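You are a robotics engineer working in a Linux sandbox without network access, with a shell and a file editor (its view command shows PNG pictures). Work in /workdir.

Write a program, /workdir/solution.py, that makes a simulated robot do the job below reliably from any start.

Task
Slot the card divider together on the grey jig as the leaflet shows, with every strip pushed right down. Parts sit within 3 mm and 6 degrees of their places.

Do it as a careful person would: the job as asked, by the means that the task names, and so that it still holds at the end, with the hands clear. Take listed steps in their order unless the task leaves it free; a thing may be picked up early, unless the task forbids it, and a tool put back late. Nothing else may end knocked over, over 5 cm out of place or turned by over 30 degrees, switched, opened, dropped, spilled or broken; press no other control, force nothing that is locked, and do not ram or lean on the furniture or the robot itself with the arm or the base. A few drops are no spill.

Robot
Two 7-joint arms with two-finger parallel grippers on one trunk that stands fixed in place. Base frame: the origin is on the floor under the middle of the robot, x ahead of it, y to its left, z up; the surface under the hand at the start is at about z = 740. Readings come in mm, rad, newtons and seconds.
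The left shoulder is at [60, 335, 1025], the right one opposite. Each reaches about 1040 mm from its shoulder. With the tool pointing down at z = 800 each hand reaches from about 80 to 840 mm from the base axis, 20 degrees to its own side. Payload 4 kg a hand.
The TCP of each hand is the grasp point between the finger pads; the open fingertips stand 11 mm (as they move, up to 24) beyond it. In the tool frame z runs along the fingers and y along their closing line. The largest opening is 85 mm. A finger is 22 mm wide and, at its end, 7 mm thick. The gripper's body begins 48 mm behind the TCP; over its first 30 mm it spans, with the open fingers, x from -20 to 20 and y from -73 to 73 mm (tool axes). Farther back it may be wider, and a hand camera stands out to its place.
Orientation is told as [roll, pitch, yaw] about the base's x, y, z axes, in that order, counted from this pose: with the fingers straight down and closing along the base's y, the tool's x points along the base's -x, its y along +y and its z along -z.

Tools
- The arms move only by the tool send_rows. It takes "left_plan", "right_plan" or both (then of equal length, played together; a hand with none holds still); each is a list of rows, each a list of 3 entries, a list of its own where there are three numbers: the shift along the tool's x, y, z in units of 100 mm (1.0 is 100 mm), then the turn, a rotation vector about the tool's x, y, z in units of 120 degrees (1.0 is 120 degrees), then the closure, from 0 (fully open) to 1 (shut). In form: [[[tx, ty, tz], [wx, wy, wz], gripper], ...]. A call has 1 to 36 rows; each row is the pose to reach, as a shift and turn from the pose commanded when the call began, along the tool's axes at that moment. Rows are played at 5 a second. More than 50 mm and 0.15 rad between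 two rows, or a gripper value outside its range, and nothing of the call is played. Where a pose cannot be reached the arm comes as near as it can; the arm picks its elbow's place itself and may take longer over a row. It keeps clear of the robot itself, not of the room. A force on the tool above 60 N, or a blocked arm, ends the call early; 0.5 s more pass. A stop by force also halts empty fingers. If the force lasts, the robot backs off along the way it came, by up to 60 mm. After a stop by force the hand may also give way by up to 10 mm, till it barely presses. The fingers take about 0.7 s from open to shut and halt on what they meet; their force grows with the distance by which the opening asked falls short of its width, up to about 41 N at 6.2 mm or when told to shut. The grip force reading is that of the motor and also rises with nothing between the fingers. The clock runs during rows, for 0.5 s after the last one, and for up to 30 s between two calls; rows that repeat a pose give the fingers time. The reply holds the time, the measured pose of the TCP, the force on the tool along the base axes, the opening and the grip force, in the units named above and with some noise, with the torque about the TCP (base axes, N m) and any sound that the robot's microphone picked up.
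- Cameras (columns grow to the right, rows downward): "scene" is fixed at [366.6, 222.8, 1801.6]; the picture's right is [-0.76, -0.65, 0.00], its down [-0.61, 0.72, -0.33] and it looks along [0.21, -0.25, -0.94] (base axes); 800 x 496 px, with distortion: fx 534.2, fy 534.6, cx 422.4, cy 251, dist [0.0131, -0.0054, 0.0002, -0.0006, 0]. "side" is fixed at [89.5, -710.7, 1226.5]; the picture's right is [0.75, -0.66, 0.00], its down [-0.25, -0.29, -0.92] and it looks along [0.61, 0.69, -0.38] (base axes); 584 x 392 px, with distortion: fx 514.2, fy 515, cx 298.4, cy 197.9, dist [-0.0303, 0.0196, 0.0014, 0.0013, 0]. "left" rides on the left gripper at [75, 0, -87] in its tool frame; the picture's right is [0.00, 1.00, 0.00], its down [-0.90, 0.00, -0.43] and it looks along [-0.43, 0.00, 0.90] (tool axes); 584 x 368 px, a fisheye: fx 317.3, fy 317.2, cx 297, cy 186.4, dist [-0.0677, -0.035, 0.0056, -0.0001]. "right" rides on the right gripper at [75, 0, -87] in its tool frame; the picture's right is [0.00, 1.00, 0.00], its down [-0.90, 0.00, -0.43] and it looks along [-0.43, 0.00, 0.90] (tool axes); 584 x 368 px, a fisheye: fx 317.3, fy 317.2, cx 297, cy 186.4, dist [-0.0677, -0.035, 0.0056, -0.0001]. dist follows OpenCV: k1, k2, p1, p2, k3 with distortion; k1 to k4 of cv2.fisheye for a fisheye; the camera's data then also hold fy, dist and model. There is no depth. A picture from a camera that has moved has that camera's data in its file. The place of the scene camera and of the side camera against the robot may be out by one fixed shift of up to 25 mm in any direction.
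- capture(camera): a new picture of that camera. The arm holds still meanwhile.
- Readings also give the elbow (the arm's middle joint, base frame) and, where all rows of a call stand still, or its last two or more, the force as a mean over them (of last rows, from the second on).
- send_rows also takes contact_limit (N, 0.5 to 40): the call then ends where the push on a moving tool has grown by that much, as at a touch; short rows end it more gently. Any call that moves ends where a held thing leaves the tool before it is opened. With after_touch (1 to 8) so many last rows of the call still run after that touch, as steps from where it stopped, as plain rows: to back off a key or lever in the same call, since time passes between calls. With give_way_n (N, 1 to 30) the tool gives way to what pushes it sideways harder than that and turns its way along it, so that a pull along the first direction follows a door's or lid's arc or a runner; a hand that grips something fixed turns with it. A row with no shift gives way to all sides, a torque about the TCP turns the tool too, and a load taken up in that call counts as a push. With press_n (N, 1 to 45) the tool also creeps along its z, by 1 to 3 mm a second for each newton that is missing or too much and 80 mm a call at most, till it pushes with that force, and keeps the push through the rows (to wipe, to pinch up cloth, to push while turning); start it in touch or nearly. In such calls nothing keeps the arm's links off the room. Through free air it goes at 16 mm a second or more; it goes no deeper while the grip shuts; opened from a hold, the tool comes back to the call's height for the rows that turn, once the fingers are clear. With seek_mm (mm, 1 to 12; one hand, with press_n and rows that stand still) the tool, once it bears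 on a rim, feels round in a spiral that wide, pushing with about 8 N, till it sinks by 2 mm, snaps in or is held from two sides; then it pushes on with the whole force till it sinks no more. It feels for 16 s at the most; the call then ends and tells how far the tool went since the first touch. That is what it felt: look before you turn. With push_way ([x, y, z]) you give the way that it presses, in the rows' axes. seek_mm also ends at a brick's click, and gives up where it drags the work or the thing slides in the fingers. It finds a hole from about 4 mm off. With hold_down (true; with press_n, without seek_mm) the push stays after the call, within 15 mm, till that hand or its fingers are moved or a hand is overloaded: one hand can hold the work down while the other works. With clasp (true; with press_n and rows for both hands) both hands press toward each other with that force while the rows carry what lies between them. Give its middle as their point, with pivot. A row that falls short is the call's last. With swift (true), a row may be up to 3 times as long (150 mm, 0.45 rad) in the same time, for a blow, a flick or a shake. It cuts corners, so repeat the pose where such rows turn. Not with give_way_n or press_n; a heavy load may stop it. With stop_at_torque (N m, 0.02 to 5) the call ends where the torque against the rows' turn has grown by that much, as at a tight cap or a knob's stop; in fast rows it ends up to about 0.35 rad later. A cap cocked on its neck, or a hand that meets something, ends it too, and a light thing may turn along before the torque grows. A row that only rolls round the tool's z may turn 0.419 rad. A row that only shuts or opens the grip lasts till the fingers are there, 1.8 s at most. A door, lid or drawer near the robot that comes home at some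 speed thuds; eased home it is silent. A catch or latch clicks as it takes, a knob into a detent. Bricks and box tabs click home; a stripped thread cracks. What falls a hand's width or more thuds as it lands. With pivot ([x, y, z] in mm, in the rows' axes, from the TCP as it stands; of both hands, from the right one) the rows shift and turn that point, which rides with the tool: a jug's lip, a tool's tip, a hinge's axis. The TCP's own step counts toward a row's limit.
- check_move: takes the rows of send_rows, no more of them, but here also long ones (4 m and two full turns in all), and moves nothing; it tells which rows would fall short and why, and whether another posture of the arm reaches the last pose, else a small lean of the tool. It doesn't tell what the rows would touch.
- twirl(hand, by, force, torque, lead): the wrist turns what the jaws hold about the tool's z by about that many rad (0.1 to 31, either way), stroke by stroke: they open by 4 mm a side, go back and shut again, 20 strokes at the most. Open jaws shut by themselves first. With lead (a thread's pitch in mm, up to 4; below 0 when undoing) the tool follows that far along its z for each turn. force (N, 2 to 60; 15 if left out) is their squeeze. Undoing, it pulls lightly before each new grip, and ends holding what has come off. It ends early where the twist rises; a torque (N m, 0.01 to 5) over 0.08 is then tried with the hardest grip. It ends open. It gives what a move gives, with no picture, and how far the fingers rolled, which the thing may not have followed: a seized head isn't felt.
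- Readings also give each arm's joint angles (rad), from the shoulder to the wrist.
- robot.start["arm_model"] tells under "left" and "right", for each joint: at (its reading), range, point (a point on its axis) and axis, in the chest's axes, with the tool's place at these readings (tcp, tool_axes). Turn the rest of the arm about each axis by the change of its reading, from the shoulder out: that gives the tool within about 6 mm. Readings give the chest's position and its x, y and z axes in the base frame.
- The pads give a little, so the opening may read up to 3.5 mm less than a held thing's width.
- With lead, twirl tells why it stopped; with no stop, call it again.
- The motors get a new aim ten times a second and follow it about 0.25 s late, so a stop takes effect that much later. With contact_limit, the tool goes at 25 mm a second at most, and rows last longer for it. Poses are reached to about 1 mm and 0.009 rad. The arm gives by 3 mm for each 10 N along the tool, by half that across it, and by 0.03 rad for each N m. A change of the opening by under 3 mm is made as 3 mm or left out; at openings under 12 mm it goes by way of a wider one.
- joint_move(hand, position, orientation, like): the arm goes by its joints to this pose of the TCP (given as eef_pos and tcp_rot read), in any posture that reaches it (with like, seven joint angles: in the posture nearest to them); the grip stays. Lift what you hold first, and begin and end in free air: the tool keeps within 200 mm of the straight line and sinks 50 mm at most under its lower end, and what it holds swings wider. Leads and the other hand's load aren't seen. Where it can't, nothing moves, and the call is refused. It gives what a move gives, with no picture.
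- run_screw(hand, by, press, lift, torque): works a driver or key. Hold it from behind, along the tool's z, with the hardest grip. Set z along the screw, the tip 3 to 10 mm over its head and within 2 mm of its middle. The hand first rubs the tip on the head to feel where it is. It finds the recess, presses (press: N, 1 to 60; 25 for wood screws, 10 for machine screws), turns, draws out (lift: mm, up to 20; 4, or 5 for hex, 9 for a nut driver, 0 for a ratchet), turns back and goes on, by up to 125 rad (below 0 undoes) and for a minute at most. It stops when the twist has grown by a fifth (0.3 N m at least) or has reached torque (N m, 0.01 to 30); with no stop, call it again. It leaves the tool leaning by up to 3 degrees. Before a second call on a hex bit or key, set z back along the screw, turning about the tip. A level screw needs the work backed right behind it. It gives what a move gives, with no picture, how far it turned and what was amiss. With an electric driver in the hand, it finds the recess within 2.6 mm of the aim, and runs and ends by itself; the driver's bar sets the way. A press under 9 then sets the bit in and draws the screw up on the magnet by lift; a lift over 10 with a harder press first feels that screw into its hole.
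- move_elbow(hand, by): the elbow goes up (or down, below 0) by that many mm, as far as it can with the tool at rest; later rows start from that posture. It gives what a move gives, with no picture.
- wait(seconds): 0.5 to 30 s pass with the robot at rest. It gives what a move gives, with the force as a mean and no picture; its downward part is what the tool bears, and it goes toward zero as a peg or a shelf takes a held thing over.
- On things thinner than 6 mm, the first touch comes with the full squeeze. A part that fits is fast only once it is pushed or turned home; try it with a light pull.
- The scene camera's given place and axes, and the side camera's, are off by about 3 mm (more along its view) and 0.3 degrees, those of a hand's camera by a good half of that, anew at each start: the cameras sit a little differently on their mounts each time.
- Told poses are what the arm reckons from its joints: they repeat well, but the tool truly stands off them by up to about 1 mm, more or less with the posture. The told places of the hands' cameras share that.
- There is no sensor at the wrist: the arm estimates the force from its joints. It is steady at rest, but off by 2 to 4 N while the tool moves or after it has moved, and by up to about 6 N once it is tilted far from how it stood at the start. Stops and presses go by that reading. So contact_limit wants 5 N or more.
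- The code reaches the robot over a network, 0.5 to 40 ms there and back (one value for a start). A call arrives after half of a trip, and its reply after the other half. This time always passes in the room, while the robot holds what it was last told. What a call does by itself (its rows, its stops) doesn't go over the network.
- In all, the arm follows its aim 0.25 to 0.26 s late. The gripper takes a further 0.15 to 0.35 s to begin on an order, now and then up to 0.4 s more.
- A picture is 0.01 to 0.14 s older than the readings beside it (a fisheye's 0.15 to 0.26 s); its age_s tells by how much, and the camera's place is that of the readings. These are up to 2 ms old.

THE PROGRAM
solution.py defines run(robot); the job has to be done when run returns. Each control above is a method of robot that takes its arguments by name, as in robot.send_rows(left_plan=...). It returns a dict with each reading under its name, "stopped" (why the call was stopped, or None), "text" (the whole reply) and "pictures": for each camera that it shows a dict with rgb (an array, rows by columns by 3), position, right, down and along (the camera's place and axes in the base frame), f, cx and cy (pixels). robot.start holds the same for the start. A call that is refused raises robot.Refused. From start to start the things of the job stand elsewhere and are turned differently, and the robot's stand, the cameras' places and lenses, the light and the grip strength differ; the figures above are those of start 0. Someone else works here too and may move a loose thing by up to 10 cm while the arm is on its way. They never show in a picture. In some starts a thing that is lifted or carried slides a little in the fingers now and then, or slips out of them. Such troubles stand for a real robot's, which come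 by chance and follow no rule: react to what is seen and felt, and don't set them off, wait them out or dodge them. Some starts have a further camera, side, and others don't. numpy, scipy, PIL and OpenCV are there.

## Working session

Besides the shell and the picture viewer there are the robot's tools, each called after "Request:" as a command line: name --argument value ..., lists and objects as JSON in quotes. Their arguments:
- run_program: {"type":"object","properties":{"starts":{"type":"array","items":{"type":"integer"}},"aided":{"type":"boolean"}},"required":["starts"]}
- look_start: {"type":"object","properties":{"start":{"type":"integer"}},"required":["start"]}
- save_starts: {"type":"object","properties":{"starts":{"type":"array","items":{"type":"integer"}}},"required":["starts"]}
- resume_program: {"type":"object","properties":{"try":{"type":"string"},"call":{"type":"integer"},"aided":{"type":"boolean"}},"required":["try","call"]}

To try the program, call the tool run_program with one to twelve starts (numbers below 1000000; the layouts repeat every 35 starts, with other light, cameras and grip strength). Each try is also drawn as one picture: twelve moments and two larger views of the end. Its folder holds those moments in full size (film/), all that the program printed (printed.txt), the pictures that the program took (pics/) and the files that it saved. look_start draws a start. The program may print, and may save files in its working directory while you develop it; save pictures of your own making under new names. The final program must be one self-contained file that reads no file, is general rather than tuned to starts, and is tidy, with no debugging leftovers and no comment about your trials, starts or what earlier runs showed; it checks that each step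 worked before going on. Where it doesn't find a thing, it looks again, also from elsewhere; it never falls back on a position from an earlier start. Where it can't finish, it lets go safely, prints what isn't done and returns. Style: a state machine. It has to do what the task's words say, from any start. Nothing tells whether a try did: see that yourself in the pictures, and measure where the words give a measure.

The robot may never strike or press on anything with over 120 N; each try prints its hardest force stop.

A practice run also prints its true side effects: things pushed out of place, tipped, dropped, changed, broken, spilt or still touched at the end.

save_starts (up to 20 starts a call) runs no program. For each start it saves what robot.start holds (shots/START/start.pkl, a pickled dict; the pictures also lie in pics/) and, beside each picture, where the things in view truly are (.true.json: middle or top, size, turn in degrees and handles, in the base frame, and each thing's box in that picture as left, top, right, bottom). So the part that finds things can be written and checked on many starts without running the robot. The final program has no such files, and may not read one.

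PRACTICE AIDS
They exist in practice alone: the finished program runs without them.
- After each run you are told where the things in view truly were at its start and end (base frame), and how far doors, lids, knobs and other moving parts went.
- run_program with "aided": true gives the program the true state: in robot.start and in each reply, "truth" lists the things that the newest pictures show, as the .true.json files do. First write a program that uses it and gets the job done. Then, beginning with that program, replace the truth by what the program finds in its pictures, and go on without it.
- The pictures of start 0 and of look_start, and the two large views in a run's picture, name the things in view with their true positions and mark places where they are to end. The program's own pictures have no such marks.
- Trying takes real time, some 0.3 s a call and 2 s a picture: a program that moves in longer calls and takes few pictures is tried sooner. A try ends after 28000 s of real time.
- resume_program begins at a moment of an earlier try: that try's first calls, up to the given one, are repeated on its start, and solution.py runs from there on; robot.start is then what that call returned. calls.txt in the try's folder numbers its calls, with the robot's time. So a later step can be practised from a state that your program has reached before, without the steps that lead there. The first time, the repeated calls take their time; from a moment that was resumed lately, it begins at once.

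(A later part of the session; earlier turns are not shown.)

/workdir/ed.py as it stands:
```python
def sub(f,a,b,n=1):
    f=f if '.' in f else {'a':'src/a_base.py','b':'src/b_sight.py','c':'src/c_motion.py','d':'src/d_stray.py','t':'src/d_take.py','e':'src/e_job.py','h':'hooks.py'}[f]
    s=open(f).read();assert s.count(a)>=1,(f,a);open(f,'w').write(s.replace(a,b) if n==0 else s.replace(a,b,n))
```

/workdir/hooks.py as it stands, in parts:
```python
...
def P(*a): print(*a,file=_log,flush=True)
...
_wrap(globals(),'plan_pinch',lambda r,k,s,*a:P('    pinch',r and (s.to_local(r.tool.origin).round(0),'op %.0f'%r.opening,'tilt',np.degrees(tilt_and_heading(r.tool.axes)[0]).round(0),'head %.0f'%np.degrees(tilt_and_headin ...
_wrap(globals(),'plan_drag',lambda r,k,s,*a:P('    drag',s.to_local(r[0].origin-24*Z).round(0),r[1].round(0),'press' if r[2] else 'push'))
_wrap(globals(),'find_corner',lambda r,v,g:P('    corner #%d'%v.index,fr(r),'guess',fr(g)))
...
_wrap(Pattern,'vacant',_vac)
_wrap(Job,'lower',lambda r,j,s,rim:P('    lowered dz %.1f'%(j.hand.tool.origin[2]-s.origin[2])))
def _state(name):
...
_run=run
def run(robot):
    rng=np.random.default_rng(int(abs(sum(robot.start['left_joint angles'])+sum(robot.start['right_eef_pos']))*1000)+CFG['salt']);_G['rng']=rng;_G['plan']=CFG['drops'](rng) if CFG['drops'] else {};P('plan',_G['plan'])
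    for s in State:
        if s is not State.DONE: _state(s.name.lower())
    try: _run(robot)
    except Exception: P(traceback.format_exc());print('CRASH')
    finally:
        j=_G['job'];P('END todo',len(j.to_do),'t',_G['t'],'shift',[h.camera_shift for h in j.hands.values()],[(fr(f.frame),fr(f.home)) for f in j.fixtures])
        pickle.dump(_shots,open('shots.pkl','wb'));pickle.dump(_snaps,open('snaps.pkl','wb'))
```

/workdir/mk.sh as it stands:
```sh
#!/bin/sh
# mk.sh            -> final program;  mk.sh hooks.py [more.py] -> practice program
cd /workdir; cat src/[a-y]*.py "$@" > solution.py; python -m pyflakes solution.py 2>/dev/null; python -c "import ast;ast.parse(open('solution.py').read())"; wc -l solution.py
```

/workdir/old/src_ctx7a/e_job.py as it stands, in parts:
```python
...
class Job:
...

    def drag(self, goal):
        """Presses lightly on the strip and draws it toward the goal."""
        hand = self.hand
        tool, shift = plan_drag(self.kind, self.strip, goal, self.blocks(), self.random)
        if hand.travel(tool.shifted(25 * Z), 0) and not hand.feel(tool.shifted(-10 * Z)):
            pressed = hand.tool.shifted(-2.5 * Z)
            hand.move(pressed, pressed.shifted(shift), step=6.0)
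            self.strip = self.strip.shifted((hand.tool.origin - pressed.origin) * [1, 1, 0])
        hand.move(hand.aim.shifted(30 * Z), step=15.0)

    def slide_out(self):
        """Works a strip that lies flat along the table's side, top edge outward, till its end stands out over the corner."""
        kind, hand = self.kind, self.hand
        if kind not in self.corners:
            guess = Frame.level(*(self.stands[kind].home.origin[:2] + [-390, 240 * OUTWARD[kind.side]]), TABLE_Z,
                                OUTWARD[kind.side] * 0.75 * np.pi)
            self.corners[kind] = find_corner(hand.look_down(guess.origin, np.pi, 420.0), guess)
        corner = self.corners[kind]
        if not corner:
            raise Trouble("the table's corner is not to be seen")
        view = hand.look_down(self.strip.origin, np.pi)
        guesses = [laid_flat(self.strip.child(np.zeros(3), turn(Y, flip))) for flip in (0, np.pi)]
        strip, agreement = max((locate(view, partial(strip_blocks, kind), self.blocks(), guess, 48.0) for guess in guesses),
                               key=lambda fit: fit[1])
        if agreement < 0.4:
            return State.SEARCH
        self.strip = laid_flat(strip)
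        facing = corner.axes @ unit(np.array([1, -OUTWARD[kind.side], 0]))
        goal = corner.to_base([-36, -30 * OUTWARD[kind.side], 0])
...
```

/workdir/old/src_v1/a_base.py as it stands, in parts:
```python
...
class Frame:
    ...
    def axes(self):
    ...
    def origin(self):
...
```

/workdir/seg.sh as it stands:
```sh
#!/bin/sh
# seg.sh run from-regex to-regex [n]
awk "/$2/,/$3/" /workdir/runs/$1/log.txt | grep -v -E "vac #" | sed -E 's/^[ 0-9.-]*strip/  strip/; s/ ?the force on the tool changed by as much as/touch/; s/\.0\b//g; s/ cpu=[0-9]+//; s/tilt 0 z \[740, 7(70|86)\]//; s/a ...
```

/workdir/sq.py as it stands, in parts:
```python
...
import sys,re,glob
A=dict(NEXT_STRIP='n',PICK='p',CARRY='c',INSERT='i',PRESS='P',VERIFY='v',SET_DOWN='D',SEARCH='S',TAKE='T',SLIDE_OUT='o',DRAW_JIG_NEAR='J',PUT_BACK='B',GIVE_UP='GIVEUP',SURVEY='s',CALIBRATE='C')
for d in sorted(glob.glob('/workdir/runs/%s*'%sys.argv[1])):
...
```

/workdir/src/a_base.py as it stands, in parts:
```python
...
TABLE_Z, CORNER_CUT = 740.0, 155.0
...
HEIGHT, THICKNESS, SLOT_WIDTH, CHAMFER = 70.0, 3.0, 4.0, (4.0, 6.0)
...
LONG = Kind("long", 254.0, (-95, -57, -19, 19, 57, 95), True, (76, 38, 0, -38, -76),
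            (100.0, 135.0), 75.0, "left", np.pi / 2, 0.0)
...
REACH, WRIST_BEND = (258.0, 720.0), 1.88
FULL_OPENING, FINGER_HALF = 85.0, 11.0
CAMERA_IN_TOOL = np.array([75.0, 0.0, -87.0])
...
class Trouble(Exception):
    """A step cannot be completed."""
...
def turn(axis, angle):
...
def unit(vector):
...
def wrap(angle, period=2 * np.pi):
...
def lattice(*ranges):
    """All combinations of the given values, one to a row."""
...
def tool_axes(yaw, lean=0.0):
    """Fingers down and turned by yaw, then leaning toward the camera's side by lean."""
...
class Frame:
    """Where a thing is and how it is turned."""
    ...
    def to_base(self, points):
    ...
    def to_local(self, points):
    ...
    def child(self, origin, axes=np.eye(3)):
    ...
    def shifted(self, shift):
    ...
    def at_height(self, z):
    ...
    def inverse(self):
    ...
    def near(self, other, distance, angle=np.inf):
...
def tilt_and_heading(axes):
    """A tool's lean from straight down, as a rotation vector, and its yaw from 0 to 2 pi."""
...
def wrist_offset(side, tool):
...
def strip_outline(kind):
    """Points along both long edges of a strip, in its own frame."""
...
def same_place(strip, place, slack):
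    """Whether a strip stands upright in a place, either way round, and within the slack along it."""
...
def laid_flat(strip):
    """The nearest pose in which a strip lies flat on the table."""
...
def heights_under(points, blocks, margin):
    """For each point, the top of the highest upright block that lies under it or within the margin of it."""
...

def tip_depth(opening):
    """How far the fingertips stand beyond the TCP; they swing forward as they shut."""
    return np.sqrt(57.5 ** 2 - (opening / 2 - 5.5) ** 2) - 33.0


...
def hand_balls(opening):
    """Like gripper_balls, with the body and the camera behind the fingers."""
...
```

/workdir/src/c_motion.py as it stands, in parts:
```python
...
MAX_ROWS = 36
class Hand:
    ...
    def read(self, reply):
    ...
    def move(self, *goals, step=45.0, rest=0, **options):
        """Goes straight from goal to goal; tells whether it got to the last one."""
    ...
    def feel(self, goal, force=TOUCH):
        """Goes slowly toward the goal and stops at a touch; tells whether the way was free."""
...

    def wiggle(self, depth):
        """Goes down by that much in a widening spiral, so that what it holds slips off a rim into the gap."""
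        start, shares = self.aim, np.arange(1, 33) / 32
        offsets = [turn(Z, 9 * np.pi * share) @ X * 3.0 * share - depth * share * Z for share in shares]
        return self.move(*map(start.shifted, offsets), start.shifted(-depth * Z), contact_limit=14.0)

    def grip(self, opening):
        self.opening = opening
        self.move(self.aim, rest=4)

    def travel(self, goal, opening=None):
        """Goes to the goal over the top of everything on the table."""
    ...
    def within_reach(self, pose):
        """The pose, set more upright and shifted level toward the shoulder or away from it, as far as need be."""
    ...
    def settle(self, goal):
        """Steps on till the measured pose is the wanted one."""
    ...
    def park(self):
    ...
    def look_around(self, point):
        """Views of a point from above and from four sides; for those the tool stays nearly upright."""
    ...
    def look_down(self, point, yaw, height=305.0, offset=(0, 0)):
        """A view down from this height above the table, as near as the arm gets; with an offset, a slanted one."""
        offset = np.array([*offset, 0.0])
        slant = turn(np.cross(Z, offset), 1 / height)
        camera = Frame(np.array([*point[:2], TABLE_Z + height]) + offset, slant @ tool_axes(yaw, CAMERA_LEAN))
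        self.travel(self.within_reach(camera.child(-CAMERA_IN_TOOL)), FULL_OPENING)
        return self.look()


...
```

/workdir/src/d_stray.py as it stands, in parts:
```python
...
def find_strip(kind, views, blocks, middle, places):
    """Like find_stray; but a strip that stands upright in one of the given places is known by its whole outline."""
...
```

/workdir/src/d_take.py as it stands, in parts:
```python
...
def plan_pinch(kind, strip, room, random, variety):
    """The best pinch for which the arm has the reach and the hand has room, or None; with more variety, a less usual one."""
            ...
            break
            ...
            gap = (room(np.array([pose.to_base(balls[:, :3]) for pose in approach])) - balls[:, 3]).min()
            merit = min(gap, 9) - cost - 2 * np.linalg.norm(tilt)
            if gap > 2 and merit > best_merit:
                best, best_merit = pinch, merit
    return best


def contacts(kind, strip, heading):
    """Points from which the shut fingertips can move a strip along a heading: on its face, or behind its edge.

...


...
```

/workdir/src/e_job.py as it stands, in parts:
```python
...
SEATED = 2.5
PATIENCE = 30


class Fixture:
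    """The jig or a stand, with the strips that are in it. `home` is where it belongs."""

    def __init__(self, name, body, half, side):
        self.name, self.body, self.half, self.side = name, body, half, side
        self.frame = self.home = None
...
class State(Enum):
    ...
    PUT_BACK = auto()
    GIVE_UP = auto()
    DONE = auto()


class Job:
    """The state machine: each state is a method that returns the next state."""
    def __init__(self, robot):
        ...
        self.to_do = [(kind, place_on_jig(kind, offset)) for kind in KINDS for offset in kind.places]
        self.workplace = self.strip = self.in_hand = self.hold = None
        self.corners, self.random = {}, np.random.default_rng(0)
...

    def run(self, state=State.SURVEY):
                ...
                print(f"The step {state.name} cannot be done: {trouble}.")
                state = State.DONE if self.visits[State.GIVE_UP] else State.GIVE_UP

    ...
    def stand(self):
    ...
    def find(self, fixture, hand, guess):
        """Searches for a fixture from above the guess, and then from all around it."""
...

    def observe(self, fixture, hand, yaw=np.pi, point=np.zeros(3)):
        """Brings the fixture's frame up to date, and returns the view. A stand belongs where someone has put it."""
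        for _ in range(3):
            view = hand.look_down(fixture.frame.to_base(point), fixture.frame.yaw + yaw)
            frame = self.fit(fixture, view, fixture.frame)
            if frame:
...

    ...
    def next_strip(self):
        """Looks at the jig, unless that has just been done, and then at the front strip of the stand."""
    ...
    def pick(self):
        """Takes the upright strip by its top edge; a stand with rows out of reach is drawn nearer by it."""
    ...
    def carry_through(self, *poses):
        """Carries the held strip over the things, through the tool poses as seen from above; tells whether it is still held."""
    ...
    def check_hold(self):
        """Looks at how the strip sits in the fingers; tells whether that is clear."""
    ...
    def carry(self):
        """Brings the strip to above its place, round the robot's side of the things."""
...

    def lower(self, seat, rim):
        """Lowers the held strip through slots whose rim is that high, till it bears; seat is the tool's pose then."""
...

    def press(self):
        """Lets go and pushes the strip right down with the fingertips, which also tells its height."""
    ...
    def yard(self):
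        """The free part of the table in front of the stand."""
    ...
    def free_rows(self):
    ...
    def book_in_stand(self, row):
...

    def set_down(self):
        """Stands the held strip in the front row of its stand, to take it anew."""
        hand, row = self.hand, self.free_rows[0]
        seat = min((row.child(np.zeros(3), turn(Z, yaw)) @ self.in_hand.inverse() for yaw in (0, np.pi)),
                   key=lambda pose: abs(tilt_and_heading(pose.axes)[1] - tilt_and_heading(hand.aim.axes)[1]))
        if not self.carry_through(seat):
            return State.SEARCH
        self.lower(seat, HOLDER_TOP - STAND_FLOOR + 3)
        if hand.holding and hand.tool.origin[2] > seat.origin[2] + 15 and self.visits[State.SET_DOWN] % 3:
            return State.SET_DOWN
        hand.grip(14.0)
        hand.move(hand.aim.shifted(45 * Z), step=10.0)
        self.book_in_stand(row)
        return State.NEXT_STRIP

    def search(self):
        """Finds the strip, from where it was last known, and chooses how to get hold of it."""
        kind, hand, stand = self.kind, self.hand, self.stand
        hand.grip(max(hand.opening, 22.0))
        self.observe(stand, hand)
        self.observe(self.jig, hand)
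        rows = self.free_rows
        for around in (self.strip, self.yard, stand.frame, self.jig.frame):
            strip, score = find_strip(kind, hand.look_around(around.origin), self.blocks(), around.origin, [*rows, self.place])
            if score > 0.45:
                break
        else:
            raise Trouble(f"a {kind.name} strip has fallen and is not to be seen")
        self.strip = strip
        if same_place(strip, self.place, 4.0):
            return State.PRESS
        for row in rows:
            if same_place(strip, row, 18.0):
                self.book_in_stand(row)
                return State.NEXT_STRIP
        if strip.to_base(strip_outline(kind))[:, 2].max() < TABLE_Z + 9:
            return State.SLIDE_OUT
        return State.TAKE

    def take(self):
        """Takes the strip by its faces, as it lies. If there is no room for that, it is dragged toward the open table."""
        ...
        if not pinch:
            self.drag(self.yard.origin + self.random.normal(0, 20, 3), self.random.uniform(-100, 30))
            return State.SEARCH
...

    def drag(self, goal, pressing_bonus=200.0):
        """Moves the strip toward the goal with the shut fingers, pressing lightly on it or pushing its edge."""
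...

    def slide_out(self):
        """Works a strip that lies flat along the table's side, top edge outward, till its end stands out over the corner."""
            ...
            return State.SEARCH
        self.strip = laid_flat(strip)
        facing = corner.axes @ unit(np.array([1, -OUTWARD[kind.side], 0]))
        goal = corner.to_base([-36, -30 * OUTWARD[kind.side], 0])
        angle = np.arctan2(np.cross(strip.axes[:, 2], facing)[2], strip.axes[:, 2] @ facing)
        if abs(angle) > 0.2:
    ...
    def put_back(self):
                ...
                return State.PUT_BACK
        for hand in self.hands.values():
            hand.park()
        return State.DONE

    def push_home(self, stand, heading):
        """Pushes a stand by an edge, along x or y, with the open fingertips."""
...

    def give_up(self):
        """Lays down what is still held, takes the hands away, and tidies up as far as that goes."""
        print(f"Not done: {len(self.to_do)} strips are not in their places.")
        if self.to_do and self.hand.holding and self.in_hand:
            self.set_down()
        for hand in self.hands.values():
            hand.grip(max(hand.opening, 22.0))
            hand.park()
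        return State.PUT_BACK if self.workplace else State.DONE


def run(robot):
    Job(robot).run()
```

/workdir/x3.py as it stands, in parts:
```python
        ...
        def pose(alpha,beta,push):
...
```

```bash
cd /workdir && python - <<'E'
from ed import sub
s=open('src/d_take.py').read()
i=s.index('def contacts')
s=s[:i]+'''def spots_to_press(kind, strip):
    """Points on a strip's face, each with a cost for being off the middle."""
    spots = lattice([0], np.linspace(-0.4, 0.4, 7) * kind.length, (-24, 0, 24))
    return list(zip(strip.to_base(spots), np.abs(spots) @ [0, 0.1, 0.5]))


def spots_to_push(kind, strip, heading, blocks):
    """Points behind a strip's edge, low enough to push it along a heading, each with a cost for being off the middle."""
    face = strip.to_base(lattice([0], np.linspace(-0.5, 0.5, 41) * kind.length, np.linspace(-0.5, 0.5, 9) * HEIGHT))
    for lane in np.arange(-90, 91, 15):
        within = face[np.abs((face - strip.origin) @ np.cross(Z, heading) - lane) < 10]
        if len(within):
            spot = within[(within @ heading).argmin()] - 20 * heading
            floor = heights_under(spot, blocks, 9.0)
            if floor < spot[2] + 2:
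                yield np.array([*spot[:2], max(spot[2] - 8, floor)]), 0.5 * abs(lane)


def plan_drag(kind, strip, goal, blocks, random, pressing):
    """A stroke of the shut fingers that moves a strip toward the goal: the tool's first pose and its shift, or None."""
    wanted = (goal - strip.origin) * [1, 1, 0]
    distance, outline, balls = np.linalg.norm(wanted), strip.to_base(strip_outline(kind)), hand_balls(0)[::3]
    best, best_merit = None, -np.inf
    for shift in turn(Z, np.array([0, 0.35, -0.35, 0.7, -0.7, 1.05, -1.05, 1.5, -1.5])) @ wanted:
        path = np.linspace(0, 1, 2 + int(distance / 8))[:, None] * shift
        snags = (heights_under(outline + path[:, None], blocks, 3.0) > outline[:, 2] + 3).sum(-1)
        barred = (snags > snags[0] + 1) | (path[:, 0] < min(wanted[0], 0) - 25)
        gains = distance - np.linalg.norm(wanted - path, axis=-1) + 0.3 * np.minimum(np.linalg.norm(path, axis=-1), 60)
        spots = spots_to_press(kind, strip) if pressing else spots_to_push(kind, strip, unit(shift), blocks)
        for (spot, cost), yaw in product(spots, (0, np.pi / 2)):
            tool = Frame(spot + tip_depth(0) * Z, tool_axes(np.pi + wrap(strip.yaw + yaw, np.pi)))
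            points = tool.to_base(balls[:, :3])
            hindered = (heights_under(points + path[:, None], blocks, 9.0) > points[:, 2] - balls[:, 3] + 2).any(-1)
            spans = np.linalg.norm(wrist_offset(kind.side, tool) + path, axis=-1)
            merits = np.where(np.logical_or.accumulate(barred | hindered | (spans < REACH[0]) | (spans > REACH[1])), -np.inf, gains)
            merit = merits.max() * random.uniform(0.9, 1) - cost
            if merits.argmax() > 0 and merit > best_merit:
                best, best_merit = (tool, path[merits.argmax()]), merit
    return best
'''
open('src/d_take.py','w').write(s)
sub('t','''            merit = min(gap, 9) - cost - 2 * np.linalg.norm(tilt)
            if gap > 2 and merit > best_merit:
''','''            merit = min(gap, 9) - cost - 2 * np.linalg.norm(tilt)
            between = lattice((-8, 0, 8), np.linspace(-0.5, 0.5, 21) * pinch.opening, tip_depth(pinch.opening) - np.array([0, 8, 16]))
            if gap > 2 and merit > best_merit and room(pinch.tool.to_base(between)).min() > 0:
''')
s=open('src/e_job.py').read()
i=s.index('    def drag(self');k=s.index('    def slide_out')
s=s[:i]+'''    def drag(self, goal):
        """Moves the strip toward the goal: by pressing on it if it lies flat, else by pushing its edge.

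        If the last stroke has left it where it was, the other way is tried.
        """
        hand, blocks = self.hand, self.blocks()
        stuck = self.dragged_from and self.dragged_from.near(self.strip, 8.0)
        first = not self.pressing if stuck else lies_flat(self.kind, self.strip, blocks)
        self.dragged_from = self.strip
        for self.pressing in (first, not first):
            stroke = plan_drag(self.kind, self.strip, goal, blocks, self.random, self.pressing)
            if stroke:
                break
        else:
            return
        tool, shift = stroke
        above = self.strip.to_base(strip_outline(self.kind))[:, 2].max() + tip_depth(0) + 20
        if hand.travel(tool.at_height(above), 0):
            touched = not hand.feel(tool.shifted(-(10 if self.pressing else 3) * Z))
            if not self.pressing:
                start = tool.at_height(max(tool.origin[2], hand.tool.origin[2]) + 0.3)
                hand.move(start, start.shifted(shift), step=6.0, contact_limit=15.0)
            elif touched:
                hand.move(hand.aim, hand.aim.shifted(shift), step=6.0, press_n=10.0)
            self.strip = self.strip.shifted((hand.tool.origin - tool.origin) * [0.7, 0.7, 0])
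        hand.move(hand.aim.at_height(above), step=15.0)

'''+s[k:]
i=s.index('    def lower(self');k=s.index('    def press(self')
s=s[:i]+'''    def lower(self, place, path):
        """Lowers the held strip into a place till it bears. It sways on the way, so as to slip off a rim into the gap.

        path: rows of the strip's sway across and along, its shift along, its height above the place and its tilt.
        """
        hand, poses = self.hand, []
        for count, share in enumerate(np.linspace(0, len(path) - 1, MAX_ROWS)):
            across, along, shift, rise, tilt = (np.interp(share, range(len(path)), column) for column in np.transpose(path))
            poses.append(place.child([across * np.sin(0.9 * count), shift + along * np.cos(0.9 * count), rise], turn(X, tilt))
                         @ self.in_hand.inverse())
        hand.move(poses[0], step=15.0, rest=1)
        hand.settle(poses[0])
        correction = hand.aim @ poses[0].inverse()
        if hand.holding and hand.move(*(correction @ pose for pose in poses[1:]), contact_limit=14.0):
            hand.feel((correction @ place @ self.in_hand.inverse()).shifted(-8 * Z))

    def insert(self):
        """Lowers the strip into its place. If it does not go down, it is tried again, and then with a new grip."""
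        self.lower(self.place, BETWEEN_WALLS if self.kind is LONG else ONTO_LONG_STRIPS)
        if not self.hand.holding:
            self.strip = self.place
            return State.SEARCH
        if self.check_hold() and self.strip.origin[2] < self.place.origin[2] + SEATED:
            return State.PRESS
        return State.CARRY if self.visits[State.INSERT] % 2 and abs(self.hold.tilt) < 0.07 else State.SET_DOWN

'''+s[k:]
i=s.index('    def set_down(self');k=s.index('    def take(self')
s=s[:i]+'''    def set_down(self):
        """Stands the held strip in the front row of its stand, to take it anew. If it misses, the stand is looked at again."""
        hand, row = self.hand, self.free_rows[0]
        place = min((row.child(np.zeros(3), turn(Z, yaw)) for yaw in (0, np.pi)),
                    key=lambda pose: abs(tilt_and_heading(pose.axes @ self.in_hand.axes.T)[1] - tilt_and_heading(hand.aim.axes)[1]))
        if not self.carry_through(place @ self.in_hand.inverse()):
            return State.SEARCH
        self.lower(place, INTO_HOLDERS)
        self.strip = hand.tool @ self.in_hand
        if hand.holding and self.strip.origin[2] > row.origin[2] + 15 and self.visits[State.SET_DOWN] % 3:
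            hand.move(hand.within_reach(hand.aim.shifted(200 * Z)))
            self.observe(self.stand, hand, height=400.0)
            return State.SET_DOWN if hand.holding else State.SEARCH
        hand.grip(14.0)
        hand.move(hand.aim.shifted(45 * Z), step=10.0)
        self.book_in_stand(row)
        return State.NEXT_STRIP

    def search(self):
        """Finds the strip, from where it was last known, and chooses how to get hold of it."""
        kind, hand = self.kind, self.hand
        hand.grip(max(hand.opening, 22.0))
        self.observe(self.stand, hand)
        self.observe(self.jig, hand)
        finds = []
        for around in (self.strip, self.yard, self.stand.frame, self.jig.frame):
            finds.append(find_strip(kind, hand.look_around(around.origin), self.blocks(), around.origin, [*self.free_rows, self.place]))
            if finds[-1][1] > 0.45:
                break
        self.strip, score = max(finds, key=lambda find: find[1])
        if score < 0.28:
            raise Trouble(f"a {kind.name} strip has fallen and is not to be seen")
        if same_place(self.strip, self.place, 4.0):
            return State.PRESS
        for row in self.free_rows:
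            if same_place(self.strip, row, 18.0):
                self.book_in_stand(row)
                return State.NEXT_STRIP
        return State.SLIDE_OUT if lies_flat(kind, self.strip, self.blocks()) else State.TAKE

'''+s[k:]
i=s.index('    def give_up(self');k=s.index('def run(robot)')
s=s[:i]+'''    def give_up(self):
        """Lays down what is still held, and then tidies up as far as that goes."""
        print(f"Not done: {len(self.to_do)} strips are not in their places.")
        if self.to_do and self.hand.holding and self.in_hand:
            self.visits[State.SET_DOWN] = 0
            self.set_down()
        for hand in self.hands.values():
            hand.grip(max(hand.opening, 22.0))
        return State.PUT_BACK if self.workplace else State.WITHDRAW

    def withdraw(self):
        for hand in self.hands.values():
            hand.park()
        return State.DONE


'''+s[k:]
open('src/e_job.py','w').write(s)
sub('e','''        for hand in self.hands.values():
            hand.park()
        return State.DONE

    def push_home''','''        return State.WITHDRAW

    def push_home''')
sub('e',"    GIVE_UP = auto()\n","    GIVE_UP = auto()\n    WITHDRAW = auto()\n")
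sub('e',"                state = State.DONE if self.visits[State.GIVE_UP] else State.GIVE_UP","                state = next(way_out for way_out in (State.GIVE_UP, State.WITHDRAW, State.DONE) if not self.visits[way_out])")
sub('e',"self.workplace = self.strip = self.in_hand = self.hold = None","self.workplace = self.strip = self.in_hand = self.hold = self.dragged_from = self.pressing = None")
sub('e',"self.drag(self.yard.origin + self.random.normal(0, 20, 3), self.random.uniform(-100, 30))","self.drag(self.yard.origin + self.random.normal(0, 20, 3))")
sub('e',"""PATIENCE = 30
""","""PATIENCE = 30

# Paths for Job.lower. A long strip has little play between the walls: one end goes in first and is slid up to its wall.
BETWEEN_WALLS = [(0, 0, -4, 39, -0.06), (2, 0, -4, 32, -0.06), (2, 0, -4, 26, -0.06), (1, 0, 5, 25, -0.06),
                 (2, 0, 4, 21, -0.03), (2, 0, 3, 17, 0), (0, 0, 0, 12, 0)]
ONTO_LONG_STRIPS = [(0, 0, 0, 74, 0), (1.5, 1.5, 0, 69, 0), (2.5, 2.5, 0, 64, 0), (0, 0, 0, 59, 0)]
INTO_HOLDERS = [(0, 0, 0, 31, 0), (3, 0, 0, 26, 0), (3, 0, 0, 21, 0), (0, 0, 0, 16, 0)]
""")
sub('e',"def observe(self, fixture, hand, yaw=np.pi, point=np.zeros(3)):","def observe(self, fixture, hand, yaw=np.pi, point=np.zeros(3), height=305.0):")
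sub('e',"fixture.frame.yaw + yaw)\n            frame = self.fit","fixture.frame.yaw + yaw, height)\n            frame = self.fit")
sub('e','''        self.strip = laid_flat(strip)
''','''        self.strip = laid_flat(strip)
        if not lies_flat(kind, self.strip, self.blocks()):
            return State.SEARCH
''')
sub('a','''def tip_depth(opening):''','''def lies_flat(kind, strip, blocks):
    """Whether a strip lies on the bare table with all of its face."""
    outline = strip.to_base(strip_outline(kind))
    return outline[:, 2].max() < TABLE_Z + 10 and heights_under(outline, blocks, -1.0).max() == TABLE_Z


def tip_depth(opening):''')
s=open('src/c_motion.py').read()
i=s.index('    def wiggle');k=s.index('    def grip')
open('src/c_motion.py','w').write(s[:i]+s[k:])
sub('c',"self.travel(self.within_reach(camera.child(-CAMERA_IN_TOOL)), FULL_OPENING)","self.travel(self.within_reach(camera.child(-CAMERA_IN_TOOL)), None if self.holding else FULL_OPENING)")
sub('h',"P('    drag',s.to_local(r[0].origin-24*Z).round(0),r[1].round(0),'press' if r[2] else 'push'))","P('    drag',s.to_local(r[0].origin-24*Z).round(0),r[1].round(0),'press' if a[-1] else 'push') if r else P('    no stroke',a[-1]))")
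sub('h',"(j.hand.tool.origin[2]-s.origin[2])","((j.hand.tool@j.in_hand).origin[2]-s.origin[2])")
sub('sq.py',"GIVE_UP='GIVEUP'","GIVE_UP='GIVEUP',WITHDRAW=''")
E
cat > x9.py <<'E'
def _ins(j):
    h=j.hand;keep=j.jig.frame
    for dx,dy in [(0,0),(0,3),(0,-3),(2,0),(-2,0),(0,4.5),(0,-4.5),(3,0),(-3,0),(2,3),(-2,-3),(0,0)]:
        P('TEST',dx,dy);j.lower(j.place.shifted([dx,dy,0]),BETWEEN_WALLS);P('  F',h.reply['left_contact_force']);j.check_hold()
        h.move(h.aim.shifted(50*Z),step=15.0,rest=1);j.check_hold()
        if abs(j.hold.tilt)>.06:
            j.set_down();j.visits[State.NEXT_STRIP]=3;j.next_strip();j.pick();j.carry()
    raise Stop
Job.insert=_ins
E
./mk.sh hooks.py x9.py
```

```text
1554 solution.py
```

Request:
run_program --starts '[406,410]' --aided true

```text
start 406: the program ran to its end; ended at 406 s after 189 calls; force stops 0; side effects: dv long1 is still touched; picture: runs/038_start406/film.png
truly, at the start (base frame, mm): divider jig middle [678.0, -34.0, 763.0], turned -90.0 degrees; long divider strip middle [594.0, 304.0, 781.0], turned -95.0 degrees; long divider strip middle [632.0, 301.0, 781.0], turned -95.0 degrees; long divider strip middle [670.0, 297.0, 781.0], turned -95.0 degrees; long divider strip middle [708.0, 294.0, 781.0], turned -95.0 degrees; long divider strip middle [745.0, 290.0, 781.0], turned -95.0 degrees; short divider strip middle [583.0, -325.0, 781.0], turned -90.0 degrees; short divider strip middle [621.0, -325.0, 781.0], turned -90.0 degrees; short divider strip middle [659.0, -325.0, 781.0], turned -90.0 degrees; short divider strip middle [697.0, -325.0, 781.0], turned -90.0 degrees; short divider strip middle [735.0, -325.0, 781.0], turned -90.0 degrees; short divider strip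 middle [773.0, -325.0, 781.0], turned -90.0 degrees; short strip stand middle [678.0, -325.0, 755.0], turned -90.0 degrees; long strip stand middle [670.0, 297.0, 755.0], turned -95.0 degrees
truly, at the end (base frame, mm): divider jig middle [513.0, -33.0, 763.0], turned -90.0 degrees; long divider strip middle [589.0, -33.0, 845.0], turned -90.0 degrees; long divider strip middle [632.0, 301.0, 781.0], turned -96.0 degrees; long divider strip middle [669.0, 297.0, 781.0], turned -96.0 degrees; long divider strip middle [707.0, 293.0, 781.0], turned -96.0 degrees; long divider strip middle [745.0, 290.0, 781.0], turned -96.0 degrees; short divider strip middle [583.0, -325.0, 781.0], turned -90.0 degrees; short divider strip middle [621.0, -325.0, 781.0], turned -90.0 degrees; short divider strip middle [659.0, -325.0, 781.0], turned -90.0 degrees; short divider strip middle [697.0, -325.0, 781.0], turned -90.0 degrees; short divider strip middle [735.0, -325.0, 781.0], turned -90.0 degrees; short divider strip middle [773.0, -325.0, 781.0], turned -90.0 degrees; divider leaflet middle [923.0, -34.0, 873.0], turned -88.0 degrees; short strip stand middle [678.0, -325.0, 755.0], turned -90.0 degrees; long strip stand middle [669.0, 297.0, 755.0], turned -96.0 degrees

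start 410: the program ran to its end; ended at 367 s after 169 calls; force stops 0; side effects: dv long1 is still touched; picture: runs/038_start410/film.png
truly, at the start (base frame, mm): divider jig middle [728.0, -134.0, 763.0], turned -90.0 degrees; long divider strip middle [649.0, 217.0, 781.0], turned -98.0 degrees; long divider strip middle [687.0, 212.0, 781.0], turned -98.0 degrees; long divider strip middle [724.0, 207.0, 781.0], turned -98.0 degrees; long divider strip middle [762.0, 202.0, 781.0], turned -98.0 degrees; long divider strip middle [800.0, 197.0, 781.0], turned -98.0 degrees; short divider strip middle [633.0, -425.0, 781.0], turned -90.0 degrees; short divider strip middle [671.0, -425.0, 781.0], turned -90.0 degrees; short divider strip middle [709.0, -425.0, 781.0], turned -90.0 degrees; short divider strip middle [747.0, -425.0, 781.0], turned -90.0 degrees; short divider strip middle [785.0, -425.0, 781.0], turned -90.0 degrees; short divider strip middle [823.0, -425.0, 781.0], turned -90.0 degrees; short strip stand middle [728.0, -425.0, 755.0], turned -90.0 degrees; long strip stand middle [724.0, 207.0, 755.0], turned -98.0 degrees
truly, at the end (base frame, mm): divider jig middle [464.0, -133.0, 763.0], turned -90.0 degrees; long divider strip middle [540.0, -135.0, 845.0], turned -90.0 degrees; long divider strip middle [624.0, 214.0, 781.0], turned -98.0 degrees; long divider strip middle [662.0, 209.0, 781.0], turned -98.0 degrees; long divider strip middle [700.0, 204.0, 781.0], turned -98.0 degrees; long divider strip middle [737.0, 199.0, 781.0], turned -98.0 degrees; short divider strip middle [633.0, -425.0, 781.0], turned -90.0 degrees; short divider strip middle [671.0, -425.0, 781.0], turned -90.0 degrees;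 short divider strip middle [709.0, -425.0, 781.0], turned -90.0 degrees; short divider strip middle [747.0, -425.0, 781.0], turned -90.0 degrees; short divider strip middle [785.0, -425.0, 781.0], turned -90.0 degrees; short divider strip middle [823.0, -425.0, 781.0], turned -90.0 degrees; short strip stand middle [728.0, -425.0, 755.0], turned -90.0 degrees; long strip stand middle [662.0, 209.0, 755.0], turned -98.0 degrees; divider leaflet middle [968.0, -159.0, 873.0], turned -91.0 degrees
```

```bash
cd /workdir; for r in 038_start406 038_start410; do ./seg.sh $r "CARRY n=0" "END" | grep -E "TEST|lowered|hold|Trace|Error" | sed -E 's/ hold #[0-9]+//; s/\([^)]*\) true/ true/; s/yaw [-0-9]+//; s/ z \[.*//' | tr '\n' ' ' | sed 's/TEST/\nTEST/g' | cut -c1-190; echo; done
```

```text
 m 1.00 sink 0.1 tilt -0.1  true [590, -34, 849]  tilt 0 
TEST 0 0  lowered dz 0.1  m 1.00 sink 0.4 tilt -0.1  true [589, -33, 795]  tilt 0  m 0.99 sink 0.1 tilt 0.3  true [590, -34, 845]  tilt 0 
TEST 0 3  lowered dz 0.1  m 0.99 sink -0.1 tilt 0.2  true [590, -33, 795]  tilt 0  m 0.99 sink 0 tilt 3.2  true [590, -32, 845]  tilt 3 
TEST 0 -3  lowered dz -0.1  m 0.98 sink -0.3 tilt 3.5  true [590, -34, 795]  tilt 0  m 0.99 sink -0 tilt 1  true [590, -36, 845]  tilt 2 
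TEST 2 0  lowered dz 12.6  m 0.97 sink -0.3 tilt -4.9  true [591, -32, 808]  tilt 6  m 0.97 sink -0.3 tilt -4.9  true [592, -33, 858]  tilt 6  lowered dz -0.5  m 0.99 sink -0.1 tilt 0  true 
TEST -2 0  lowered dz 0.2  m 0.99 sink 0.1 tilt 0.3  true [589, -33, 795]  tilt 0  m 0.99 sink 0 tilt 0.5  true [589, -33, 845]  tilt 0 
TEST 0 4.5  lowered dz 0.1  m 0.99 sink 0.1 tilt 0.4  true [589, -33, 795]  tilt 0  m 0.98 sink 0.1 tilt 0.7  true [590, -33, 845]  tilt 0 
TEST 0 -4.5  lowered dz 10  m 0.99 sink -0 tilt 0.6  true [590, -34, 805]  tilt 1  m 0.99 sink -0 tilt 0.6  true [590, -35, 854]  tilt 0 
TEST 3 0  lowered dz 12.5  m 0.96 sink -0.3 tilt -5.1  true [592, -32, 808]  tilt 6  m 0.96 sink -0.5 tilt -5.2  true [593, -32, 858]  tilt 6  lowered dz 0.1  m 0.99 sink -0.2 tilt 0.1  true
TEST -3 0  lowered dz -0.3  m 0.99 sink -0.7 tilt -0.6  true [589, -33, 795]  tilt 0  m 0.99 sink -0.7 tilt -0.2  true [587, -34, 845]  tilt 0 
TEST 2 3  lowered dz 0.3  m 0.99 sink -0.6 tilt -0.3  true [590, -33, 795]  tilt 1  m 0.99 sink -0.8 tilt 2.6  true [591, -32, 845]  tilt 3 
TEST -2 -3  lowered dz 0  m 0.98 sink -0.9 tilt 3  true [589, -34, 795]  tilt 0  m 0.99 sink -0.6 tilt 1.6  true [587, -36, 845]  tilt 1 
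TEST 0 0  lowered dz -0.1  m 0.99 sink -0.7 tilt 1.7  true [590, -33, 795]  tilt 1  m 0.99 sink -0.9 tilt 2  true [589, -33, 845]  tilt 0 

 m 1.00 sink 0.1 tilt 0.1  true [540, -134, 849]  tilt 0 
TEST 0 0  lowered dz -0.3  m 1.00 sink -0.4 tilt 0.1  true [540, -133, 795]  tilt 0  m 0.99 sink 0.2 tilt 0.1  true [540, -133, 845]  tilt 0 
TEST 0 3  lowered dz 0.5  m 0.99 sink 0 tilt -0.1  true [540, -133, 796]  tilt 0  m 0.99 sink -0.3 tilt 2.2  true [541, -131, 845]  tilt 2 
TEST 0 -3  lowered dz 0.3  m 0.99 sink -0.3 tilt 2.2  true [541, -134, 795]  tilt 0  m 0.99 sink -0.3 tilt 0.9  true [540, -136, 845]  tilt 1 
TEST 2 0  lowered dz -0  m 0.99 sink -0.4 tilt 1  true [541, -134, 795]  tilt 0  m 0.99 sink -0.2 tilt 1.1  true [542, -134, 845]  tilt 0 
TEST -2 0  lowered dz 0.3  m 0.99 sink 0.2 tilt 1.1  true [540, -133, 795]  tilt 1  m 0.99 sink -0 tilt 1.3  true [539, -134, 845]  tilt 1 
TEST 0 4.5  lowered dz 13  m 0.99 sink -0.1 tilt 1.6  true [540, -132, 808]  tilt 1  m 0.99 sink -0.1 tilt 1.7  true [540, -132, 859]  tilt 1 
TEST 0 -4.5  lowered dz 17.7  m 0.98 sink -0.2 tilt 3  true [540, -134, 813]  tilt 2  m 0.98 sink -0.3 tilt 3  true [539, -135, 862]  tilt 1 
TEST 3 0  lowered dz 12.6  m 0.95 sink -0.8 tilt 8.3  true [543, -134, 808]  tilt 6  m 0.95 sink -1.1 tilt 8.4  true [543, -136, 858]  tilt 6  lowered dz 0.9  m 0.99 sink -0.3 tilt -0.1  tru
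TEST -3 0  lowered dz 0.1  m 0.99 sink 0.1 tilt -0  true [540, -134, 795]  tilt 0  m 0.99 sink 0.3 tilt -0.1  true [538, -135, 845]  tilt 0 
TEST 2 3  lowered dz 23.5  m 0.99 sink -0 tilt -1.2  true [543, -131, 819]  tilt 0  m 0.99 sink -0.4 tilt -1.1  true [544, -132, 869]  tilt 0 
TEST -2 -3  lowered dz 16.4  m 0.99 sink -0.4 tilt 1.1  true [540, -134, 811]  tilt 2  m 0.99 sink -0.8 tilt 1.1  true [541, -134, 861]  tilt 2 
TEST 0 0  lowered dz 0.2  m 0.99 sink -0.5 tilt 1.1  true [540, -134, 795]  tilt 0  m 0.99 sink -0.6 tilt 0.8  true [540, -135, 845]  tilt 0 
```

```bash
cd /workdir && python - <<'E'
from ed import sub
sub('e',"""BETWEEN_WALLS = [(0, 0, -4, 39, -0.06), (2, 0, -4, 32, -0.06), (2, 0, -4, 26, -0.06), (1, 0, 5, 25, -0.06),
                 (2, 0, 4, 21, -0.03), (2, 0, 3, 17, 0), (0, 0, 0, 12, 0)]""","""BETWEEN_WALLS = [(2, 0, -5, 37, -0.06), (3, 0, -5, 31, -0.06), (3, 0, -5, 26, -0.06), (1.5, 0, 4, 25, -0.06),
                 (2.5, 0, 3.5, 21, -0.03), (2.5, 0, 2, 17, 0), (0, 0, 0, 12, 0)]""")
sub('e',"np.sin(0.9 * count), shift + along * np.cos(0.9 * count)","np.sin(0.8 * count), shift + along * np.cos(0.8 * count)")
sub('e',"contact_limit=14.0):\n            hand.feel((correction @ place @ self.in_hand.inverse()).shifted(-8 * Z))","contact_limit=20.0):\n            hand.feel((correction @ place @ self.in_hand.inverse()).shifted(-8 * Z), 10.0)")
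sub('e',"""        self.lower(self.place, BETWEEN_WALLS if""","""        offset = self.random.uniform(-1.5, 1.5) * X * (self.visits[State.INSERT] > 1)
        self.lower(self.place.child(offset), BETWEEN_WALLS if""")
sub('x9.py',"[(0,0),(0,3),(0,-3),(2,0),(-2,0),(0,4.5),(0,-4.5),(3,0),(-3,0),(2,3),(-2,-3),(0,0)]","[(0,0),(2,0),(0,3),(0,-3),(-2,0),(3,0),(2,2),(-2,-2),(0,4),(0,-4),(0,0)]")
E
./mk.sh hooks.py x9.py; grep -n "CARRY n=0" runs/038_start4*/log.txt
```

```text
1555 solution.py
runs/038_start406/log.txt:20:CARRY n=0 t=116 cpu=19
runs/038_start406/log.txt:50:CARRY n=0 t=225 cpu=37
runs/038_start406/log.txt:83:CARRY n=0 t=334 cpu=54
runs/038_start410/log.txt:19:CARRY n=0 t=122 cpu=19
runs/038_start410/log.txt:69:CARRY n=0 t=298 cpu=48
```

Request:
run_program --starts '[406,410]' --aided true

```text
start 406: the program ran to its end; ended at 381 s after 178 calls; force stops 0; side effects: dv long1 is still touched; picture: runs/039_start406/film.png
truly, at the start (base frame, mm): divider jig middle [678.0, -34.0, 763.0], turned -90.0 degrees; long divider strip middle [594.0, 304.0, 781.0], turned -95.0 degrees; long divider strip middle [632.0, 301.0, 781.0], turned -95.0 degrees; long divider strip middle [670.0, 297.0, 781.0], turned -95.0 degrees; long divider strip middle [708.0, 294.0, 781.0], turned -95.0 degrees; long divider strip middle [745.0, 290.0, 781.0], turned -95.0 degrees; short divider strip middle [583.0, -325.0, 781.0], turned -90.0 degrees; short divider strip middle [621.0, -325.0, 781.0], turned -90.0 degrees; short divider strip middle [659.0, -325.0, 781.0], turned -90.0 degrees; short divider strip middle [697.0, -325.0, 781.0], turned -90.0 degrees; short divider strip middle [735.0, -325.0, 781.0], turned -90.0 degrees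; short divider strip middle [773.0, -325.0, 781.0], turned -90.0 degrees; short strip stand middle [678.0, -325.0, 755.0], turned -90.0 degrees; long strip stand middle [670.0, 297.0, 755.0], turned -95.0 degrees
truly, at the end (base frame, mm): divider jig middle [513.0, -33.0, 763.0], turned -90.0 degrees; long divider strip middle [589.0, -32.0, 845.0], turned -90.0 degrees; long divider strip middle [631.0, 301.0, 781.0], turned -95.0 degrees; long divider strip middle [669.0, 297.0, 781.0], turned -95.0 degrees; long divider strip middle [707.0, 294.0, 781.0], turned -95.0 degrees; long divider strip middle [745.0, 290.0, 781.0], turned -95.0 degrees; short divider strip middle [583.0, -325.0, 781.0], turned -90.0 degrees; short divider strip middle [621.0, -325.0, 781.0], turned -90.0 degrees; short divider strip middle [659.0, -325.0, 781.0], turned -90.0 degrees; short divider strip middle [697.0, -325.0, 781.0], turned -90.0 degrees; short divider strip middle [735.0, -325.0, 781.0], turned -90.0 degrees; short divider strip middle [773.0, -325.0, 781.0], turned -90.0 degrees; divider leaflet middle [923.0, -34.0, 873.0], turned -88.0 degrees; short strip stand middle [678.0, -325.0, 755.0], turned -90.0 degrees; long strip stand middle [669.0, 297.0, 755.0], turned -95.0 degrees

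start 410: the program ran to its end; ended at 405 s after 194 calls; force stops 0; side effects: dv long2 is still touched; picture: runs/039_start410/film.png
truly, at the start (base frame, mm): divider jig middle [728.0, -134.0, 763.0], turned -90.0 degrees; long divider strip middle [649.0, 217.0, 781.0], turned -98.0 degrees; long divider strip middle [687.0, 212.0, 781.0], turned -98.0 degrees; long divider strip middle [724.0, 207.0, 781.0], turned -98.0 degrees; long divider strip middle [762.0, 202.0, 781.0], turned -98.0 degrees; long divider strip middle [800.0, 197.0, 781.0], turned -98.0 degrees; short divider strip middle [633.0, -425.0, 781.0], turned -90.0 degrees; short divider strip middle [671.0, -425.0, 781.0], turned -90.0 degrees; short divider strip middle [709.0, -425.0, 781.0], turned -90.0 degrees; short divider strip middle [747.0, -425.0, 781.0], turned -90.0 degrees; short divider strip middle [785.0, -425.0, 781.0], turned -90.0 degrees; short divider strip middle [823.0, -425.0, 781.0], turned -90.0 degrees; short strip stand middle [728.0, -425.0, 755.0], turned -90.0 degrees; long strip stand middle [724.0, 207.0, 755.0], turned -98.0 degrees
truly, at the end (base frame, mm): divider jig middle [463.0, -133.0, 763.0], turned -90.0 degrees; long divider strip middle [540.0, 218.0, 781.0], turned -98.0 degrees; long divider strip middle [540.0, -133.0, 845.0], turned -90.0 degrees; long divider strip middle [615.0, 210.0, 781.0], turned -98.0 degrees; long divider strip middle [652.0, 205.0, 781.0], turned -98.0 degrees; long divider strip middle [690.0, 200.0, 781.0], turned -98.0 degrees; short divider strip middle [633.0, -425.0, 781.0], turned -90.0 degrees; short divider strip middle [671.0, -425.0, 781.0], turned -90.0 degrees;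 short divider strip middle [709.0, -425.0, 781.0], turned -90.0 degrees; short divider strip middle [747.0, -425.0, 781.0], turned -90.0 degrees; short divider strip middle [785.0, -425.0, 781.0], turned -90.0 degrees; short divider strip middle [823.0, -425.0, 781.0], turned -90.0 degrees; short strip stand middle [728.0, -425.0, 755.0], turned -90.0 degrees; long strip stand middle [615.0, 209.0, 755.0], turned -98.0 degrees; divider leaflet middle [968.0, -159.0, 873.0], turned -91.0 degrees
```

```bash
cd /workdir; for r in 039_start406 039_start410; do ./seg.sh $r "CARRY n=0" "END" | grep -E "TEST|lowered|Trace|Error" | tr '\n' ' ' | sed 's/lowered dz/→/g;s/TEST/|/g'; echo; done
```

```text
| 0 0  → -0.1 | 2 0  → -0.1 | 0 3  → -0.2 | 0 -3  → 9.7  → -0.2 | -2 0  → 0.3 | 3 0  → 11.9  → 0.1 | 2 2  → -0.5 | -2 -2  → 0.3 | 0 4  → -0.6 | 0 -4  → 0.5 | 0 0  → 0.3 
| 0 0  → -0.2 | 2 0  → 12.8  → 6.1 | 0 3  → 0.2 | 0 -3  → 9.3  → -0 | -2 0  → 0.3 | 3 0  → 12.2  → -0 | 2 2  → 37.3 | -2 -2  → 36.7 | 0 4  → 37.5 | 0 -4  → 37.1 | 0 0  → -0.2 
```

```bash
cd /workdir && ./seg.sh 039_start410 "TEST 2 0" "TEST -2 -2" | grep -v "^ F" | cut -c1-140;  ./seg.sh 039_start406 "TEST 0 3" "TEST -2 0" | cut -c1-140 | head -12
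```

```text
TEST 2 0
 lowered dz 12.8
 hold #15 m 0.96 sink -0.5 tilt 5.5 (542 -133.5 808.2 | 0.75) true [542, -133, 808] yaw 1 tilt 6 z [761, 856]
 hold #16 m 0.97 sink -0.9 tilt 5.6 (541 -134.5 858.1 | 0.19) true [541, -134, 858] yaw 0 tilt 5 z [811, 905]
SET_DOWN n=0 t=152
 lowered dz 6.1
NEXT_STRIP n=0 t=173
 locate #17 (463.6 -133.4 739.8 | -0.05) 0.61 true [463, -133, 763] yaw 0 
 locate #18 (663 208 740 | -7.22) 0.69 true [664, 208, 755] yaw -7 
 slide 0 0.59 (587.6 217.5 781 | -7.22) true [589, 217, 781] yaw -7 tilt 0 z [746, 816]
PICK n=0 t=180
CARRY n=0 t=187
 hold #20 m 0.99 sink -0.1 tilt -0 (538.2 -132.9 848.5 | -0.27) true [538, -134, 848] yaw 0 tilt 0 z [813, 884]
TEST 0 3
 stop l touch at [ 539.5 -131.6 828.7] goal [ 540.21 -130.47 820.09] F [ 1.2 -1.4 1.4] w 2.9
 lowered dz 0.2
 hold #21 m 1.00 sink -0.1 tilt -0 (539.5 -132.1 795.2 | -0.22) true [539, -133, 795] yaw 0 tilt 0 z [760, 830]
 hold #22 m 0.99 sink 0.2 tilt 1.5 (538.7 -131.3 844.5 | -0.22) true [539, -132, 845] yaw 0 tilt 2 z [806, 883]
TEST 0 -3
 stop l touch at [ 540.3 -130.7 838.1] goal [ 539.97 -137.9 820.92] F [-1.6 1.7 1.1] w 2.9
 lowered dz 9.3
 hold #23 m 0.96 sink -0.6 tilt 6.3 (540 -131.6 805.4 | 0.07) true [540, -132, 805] yaw 0 tilt 5 z [760, 851]
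 hold #24 m 0.96 sink -0.6 tilt 6.3 (540.4 -132 855.4 | 0.16) true [540, -133, 855] yaw 0 tilt 5 z [810, 901]
SET_DOWN n=0 t=226
 lowered dz -0
NEXT_STRIP n=0 t=247
 locate #25 (463.9 -133.5 739.8 | -0.01) 0.64 true [463, -133, 763] yaw 0 
 locate #26 (663.2 206.5 740 | -7.43) 0.68 true [664, 207, 755] yaw -7 
 slide 1 0.66 (588 217.3 781 | -7.43) true [589, 217, 781] yaw -7 tilt 0 z [746, 816]
PICK n=0 t=254
CARRY n=0 t=262
 hold #28 m 0.99 sink -0.1 tilt 0.1 (540.1 -133.4 848.5 | 0.13) true [540, -133, 848] yaw 0 tilt 0 z [813, 884]
TEST -2 0
 stop l touch at [ 538.5 -132.7 828.7] goal [ 536.94 -133.1 821.01] F [2.2 2.5 2.6] w 2.9
 lowered dz 0.3
 hold #29 m 1.00 sink 0 tilt 0.1 (538.7 -132.9 795.2 | 0.01) true [539, -133, 795] yaw 0 tilt 0 z [760, 830]
 hold #30 m 0.99 sink 0.1 tilt 0.1 (537.8 -133.7 845 | 0.01) true [538, -134, 845] yaw 0 tilt 0 z [809, 881]
TEST 3 0
 stop l touch at [ 541.7 -133.4 840.8] goal [ 543.69 -132.55 820.51] F [-0.7 0.3 1.4] w 3.2
 lowered dz 12.2
 hold #31 m 0.97 sink -0.6 tilt -5.6 (541.6 -131.9 808.1 | -0.69) true [541, -132, 808] yaw -1 tilt 6 z [760, 856]
 hold #32 m 0.97 sink -0.6 tilt -5.7 (542.3 -131.3 858 | -0.31) true [542, -132, 858] yaw 0 tilt 6 z [810, 906]
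SET_DOWN n=0 t=298
 lowered dz -0
NEXT_STRIP n=0 t=319
 locate #33 (463.4 -132.9 739 | -0.02) 0.59 true [463, -133, 763] yaw 0 
 locate #34 (662.1 206.6 740 | -7.43) 0.68 true [663, 207, 755] yaw -7 
 slide 0 0.61 (586.7 216.4 781 | -7.43) true [587, 215, 781] yaw -7 tilt 0 z [746, 816]
PICK n=0 t=326
CARRY n=0 t=333
 stop l the held thing left the tool; the commanded at [545.7 217.2 866.9] goal [ 539.43 -132.76 882.8 ] F [0.8 0.8 0.9] w 0
TEST 2 2
 lowered dz 37.3
 hold #36 m 0.39 sink -10.4 tilt -17.1 (541.4 -127.6 843.7 | -0.02) true [633, -425, 781] yaw 0 tilt 0 z [746, 816]
 hold #37 m 0.35 sink 25.2 tilt 1.1 (541.3 -137.9 857.2 | 0.01) true [633, -425, 781] yaw 0 tilt 0 z [746, 816]
TEST -2 -2
TEST 0 3
 lowered dz -0.2
 F [-2.4, -0.7, 11.9]
 hold #17 m 1.00 sink 0.2 tilt 0.1 (589.7 -32.9 794.8 | -0.22) true [590, -33, 795] yaw 0 tilt 0 z [760, 830]
 hold #18 m 0.99 sink 0.1 tilt 2 (589.4 -32.4 837.3 | -0.21) true [589, -32, 837] yaw 0 tilt 2 z [798, 876]
TEST 0 -3
 lowered dz 9.7
 F [0.4, -0.6, 2.2]
 hold #19 m 0.97 sink -0.6 tilt 6.6 (589.9 -32.4 805.6 | -0.09) true [590, -33, 806] yaw 0 tilt 5 z [760, 851]
 hold #20 m 0.96 sink -0.4 tilt 6.6 (590.3 -33.3 855.4 | -0.05) true [590, -33, 855] yaw 0 tilt 5 z [809, 901]
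SET_DOWN n=0 t=184
 lowered dz -0.2
```

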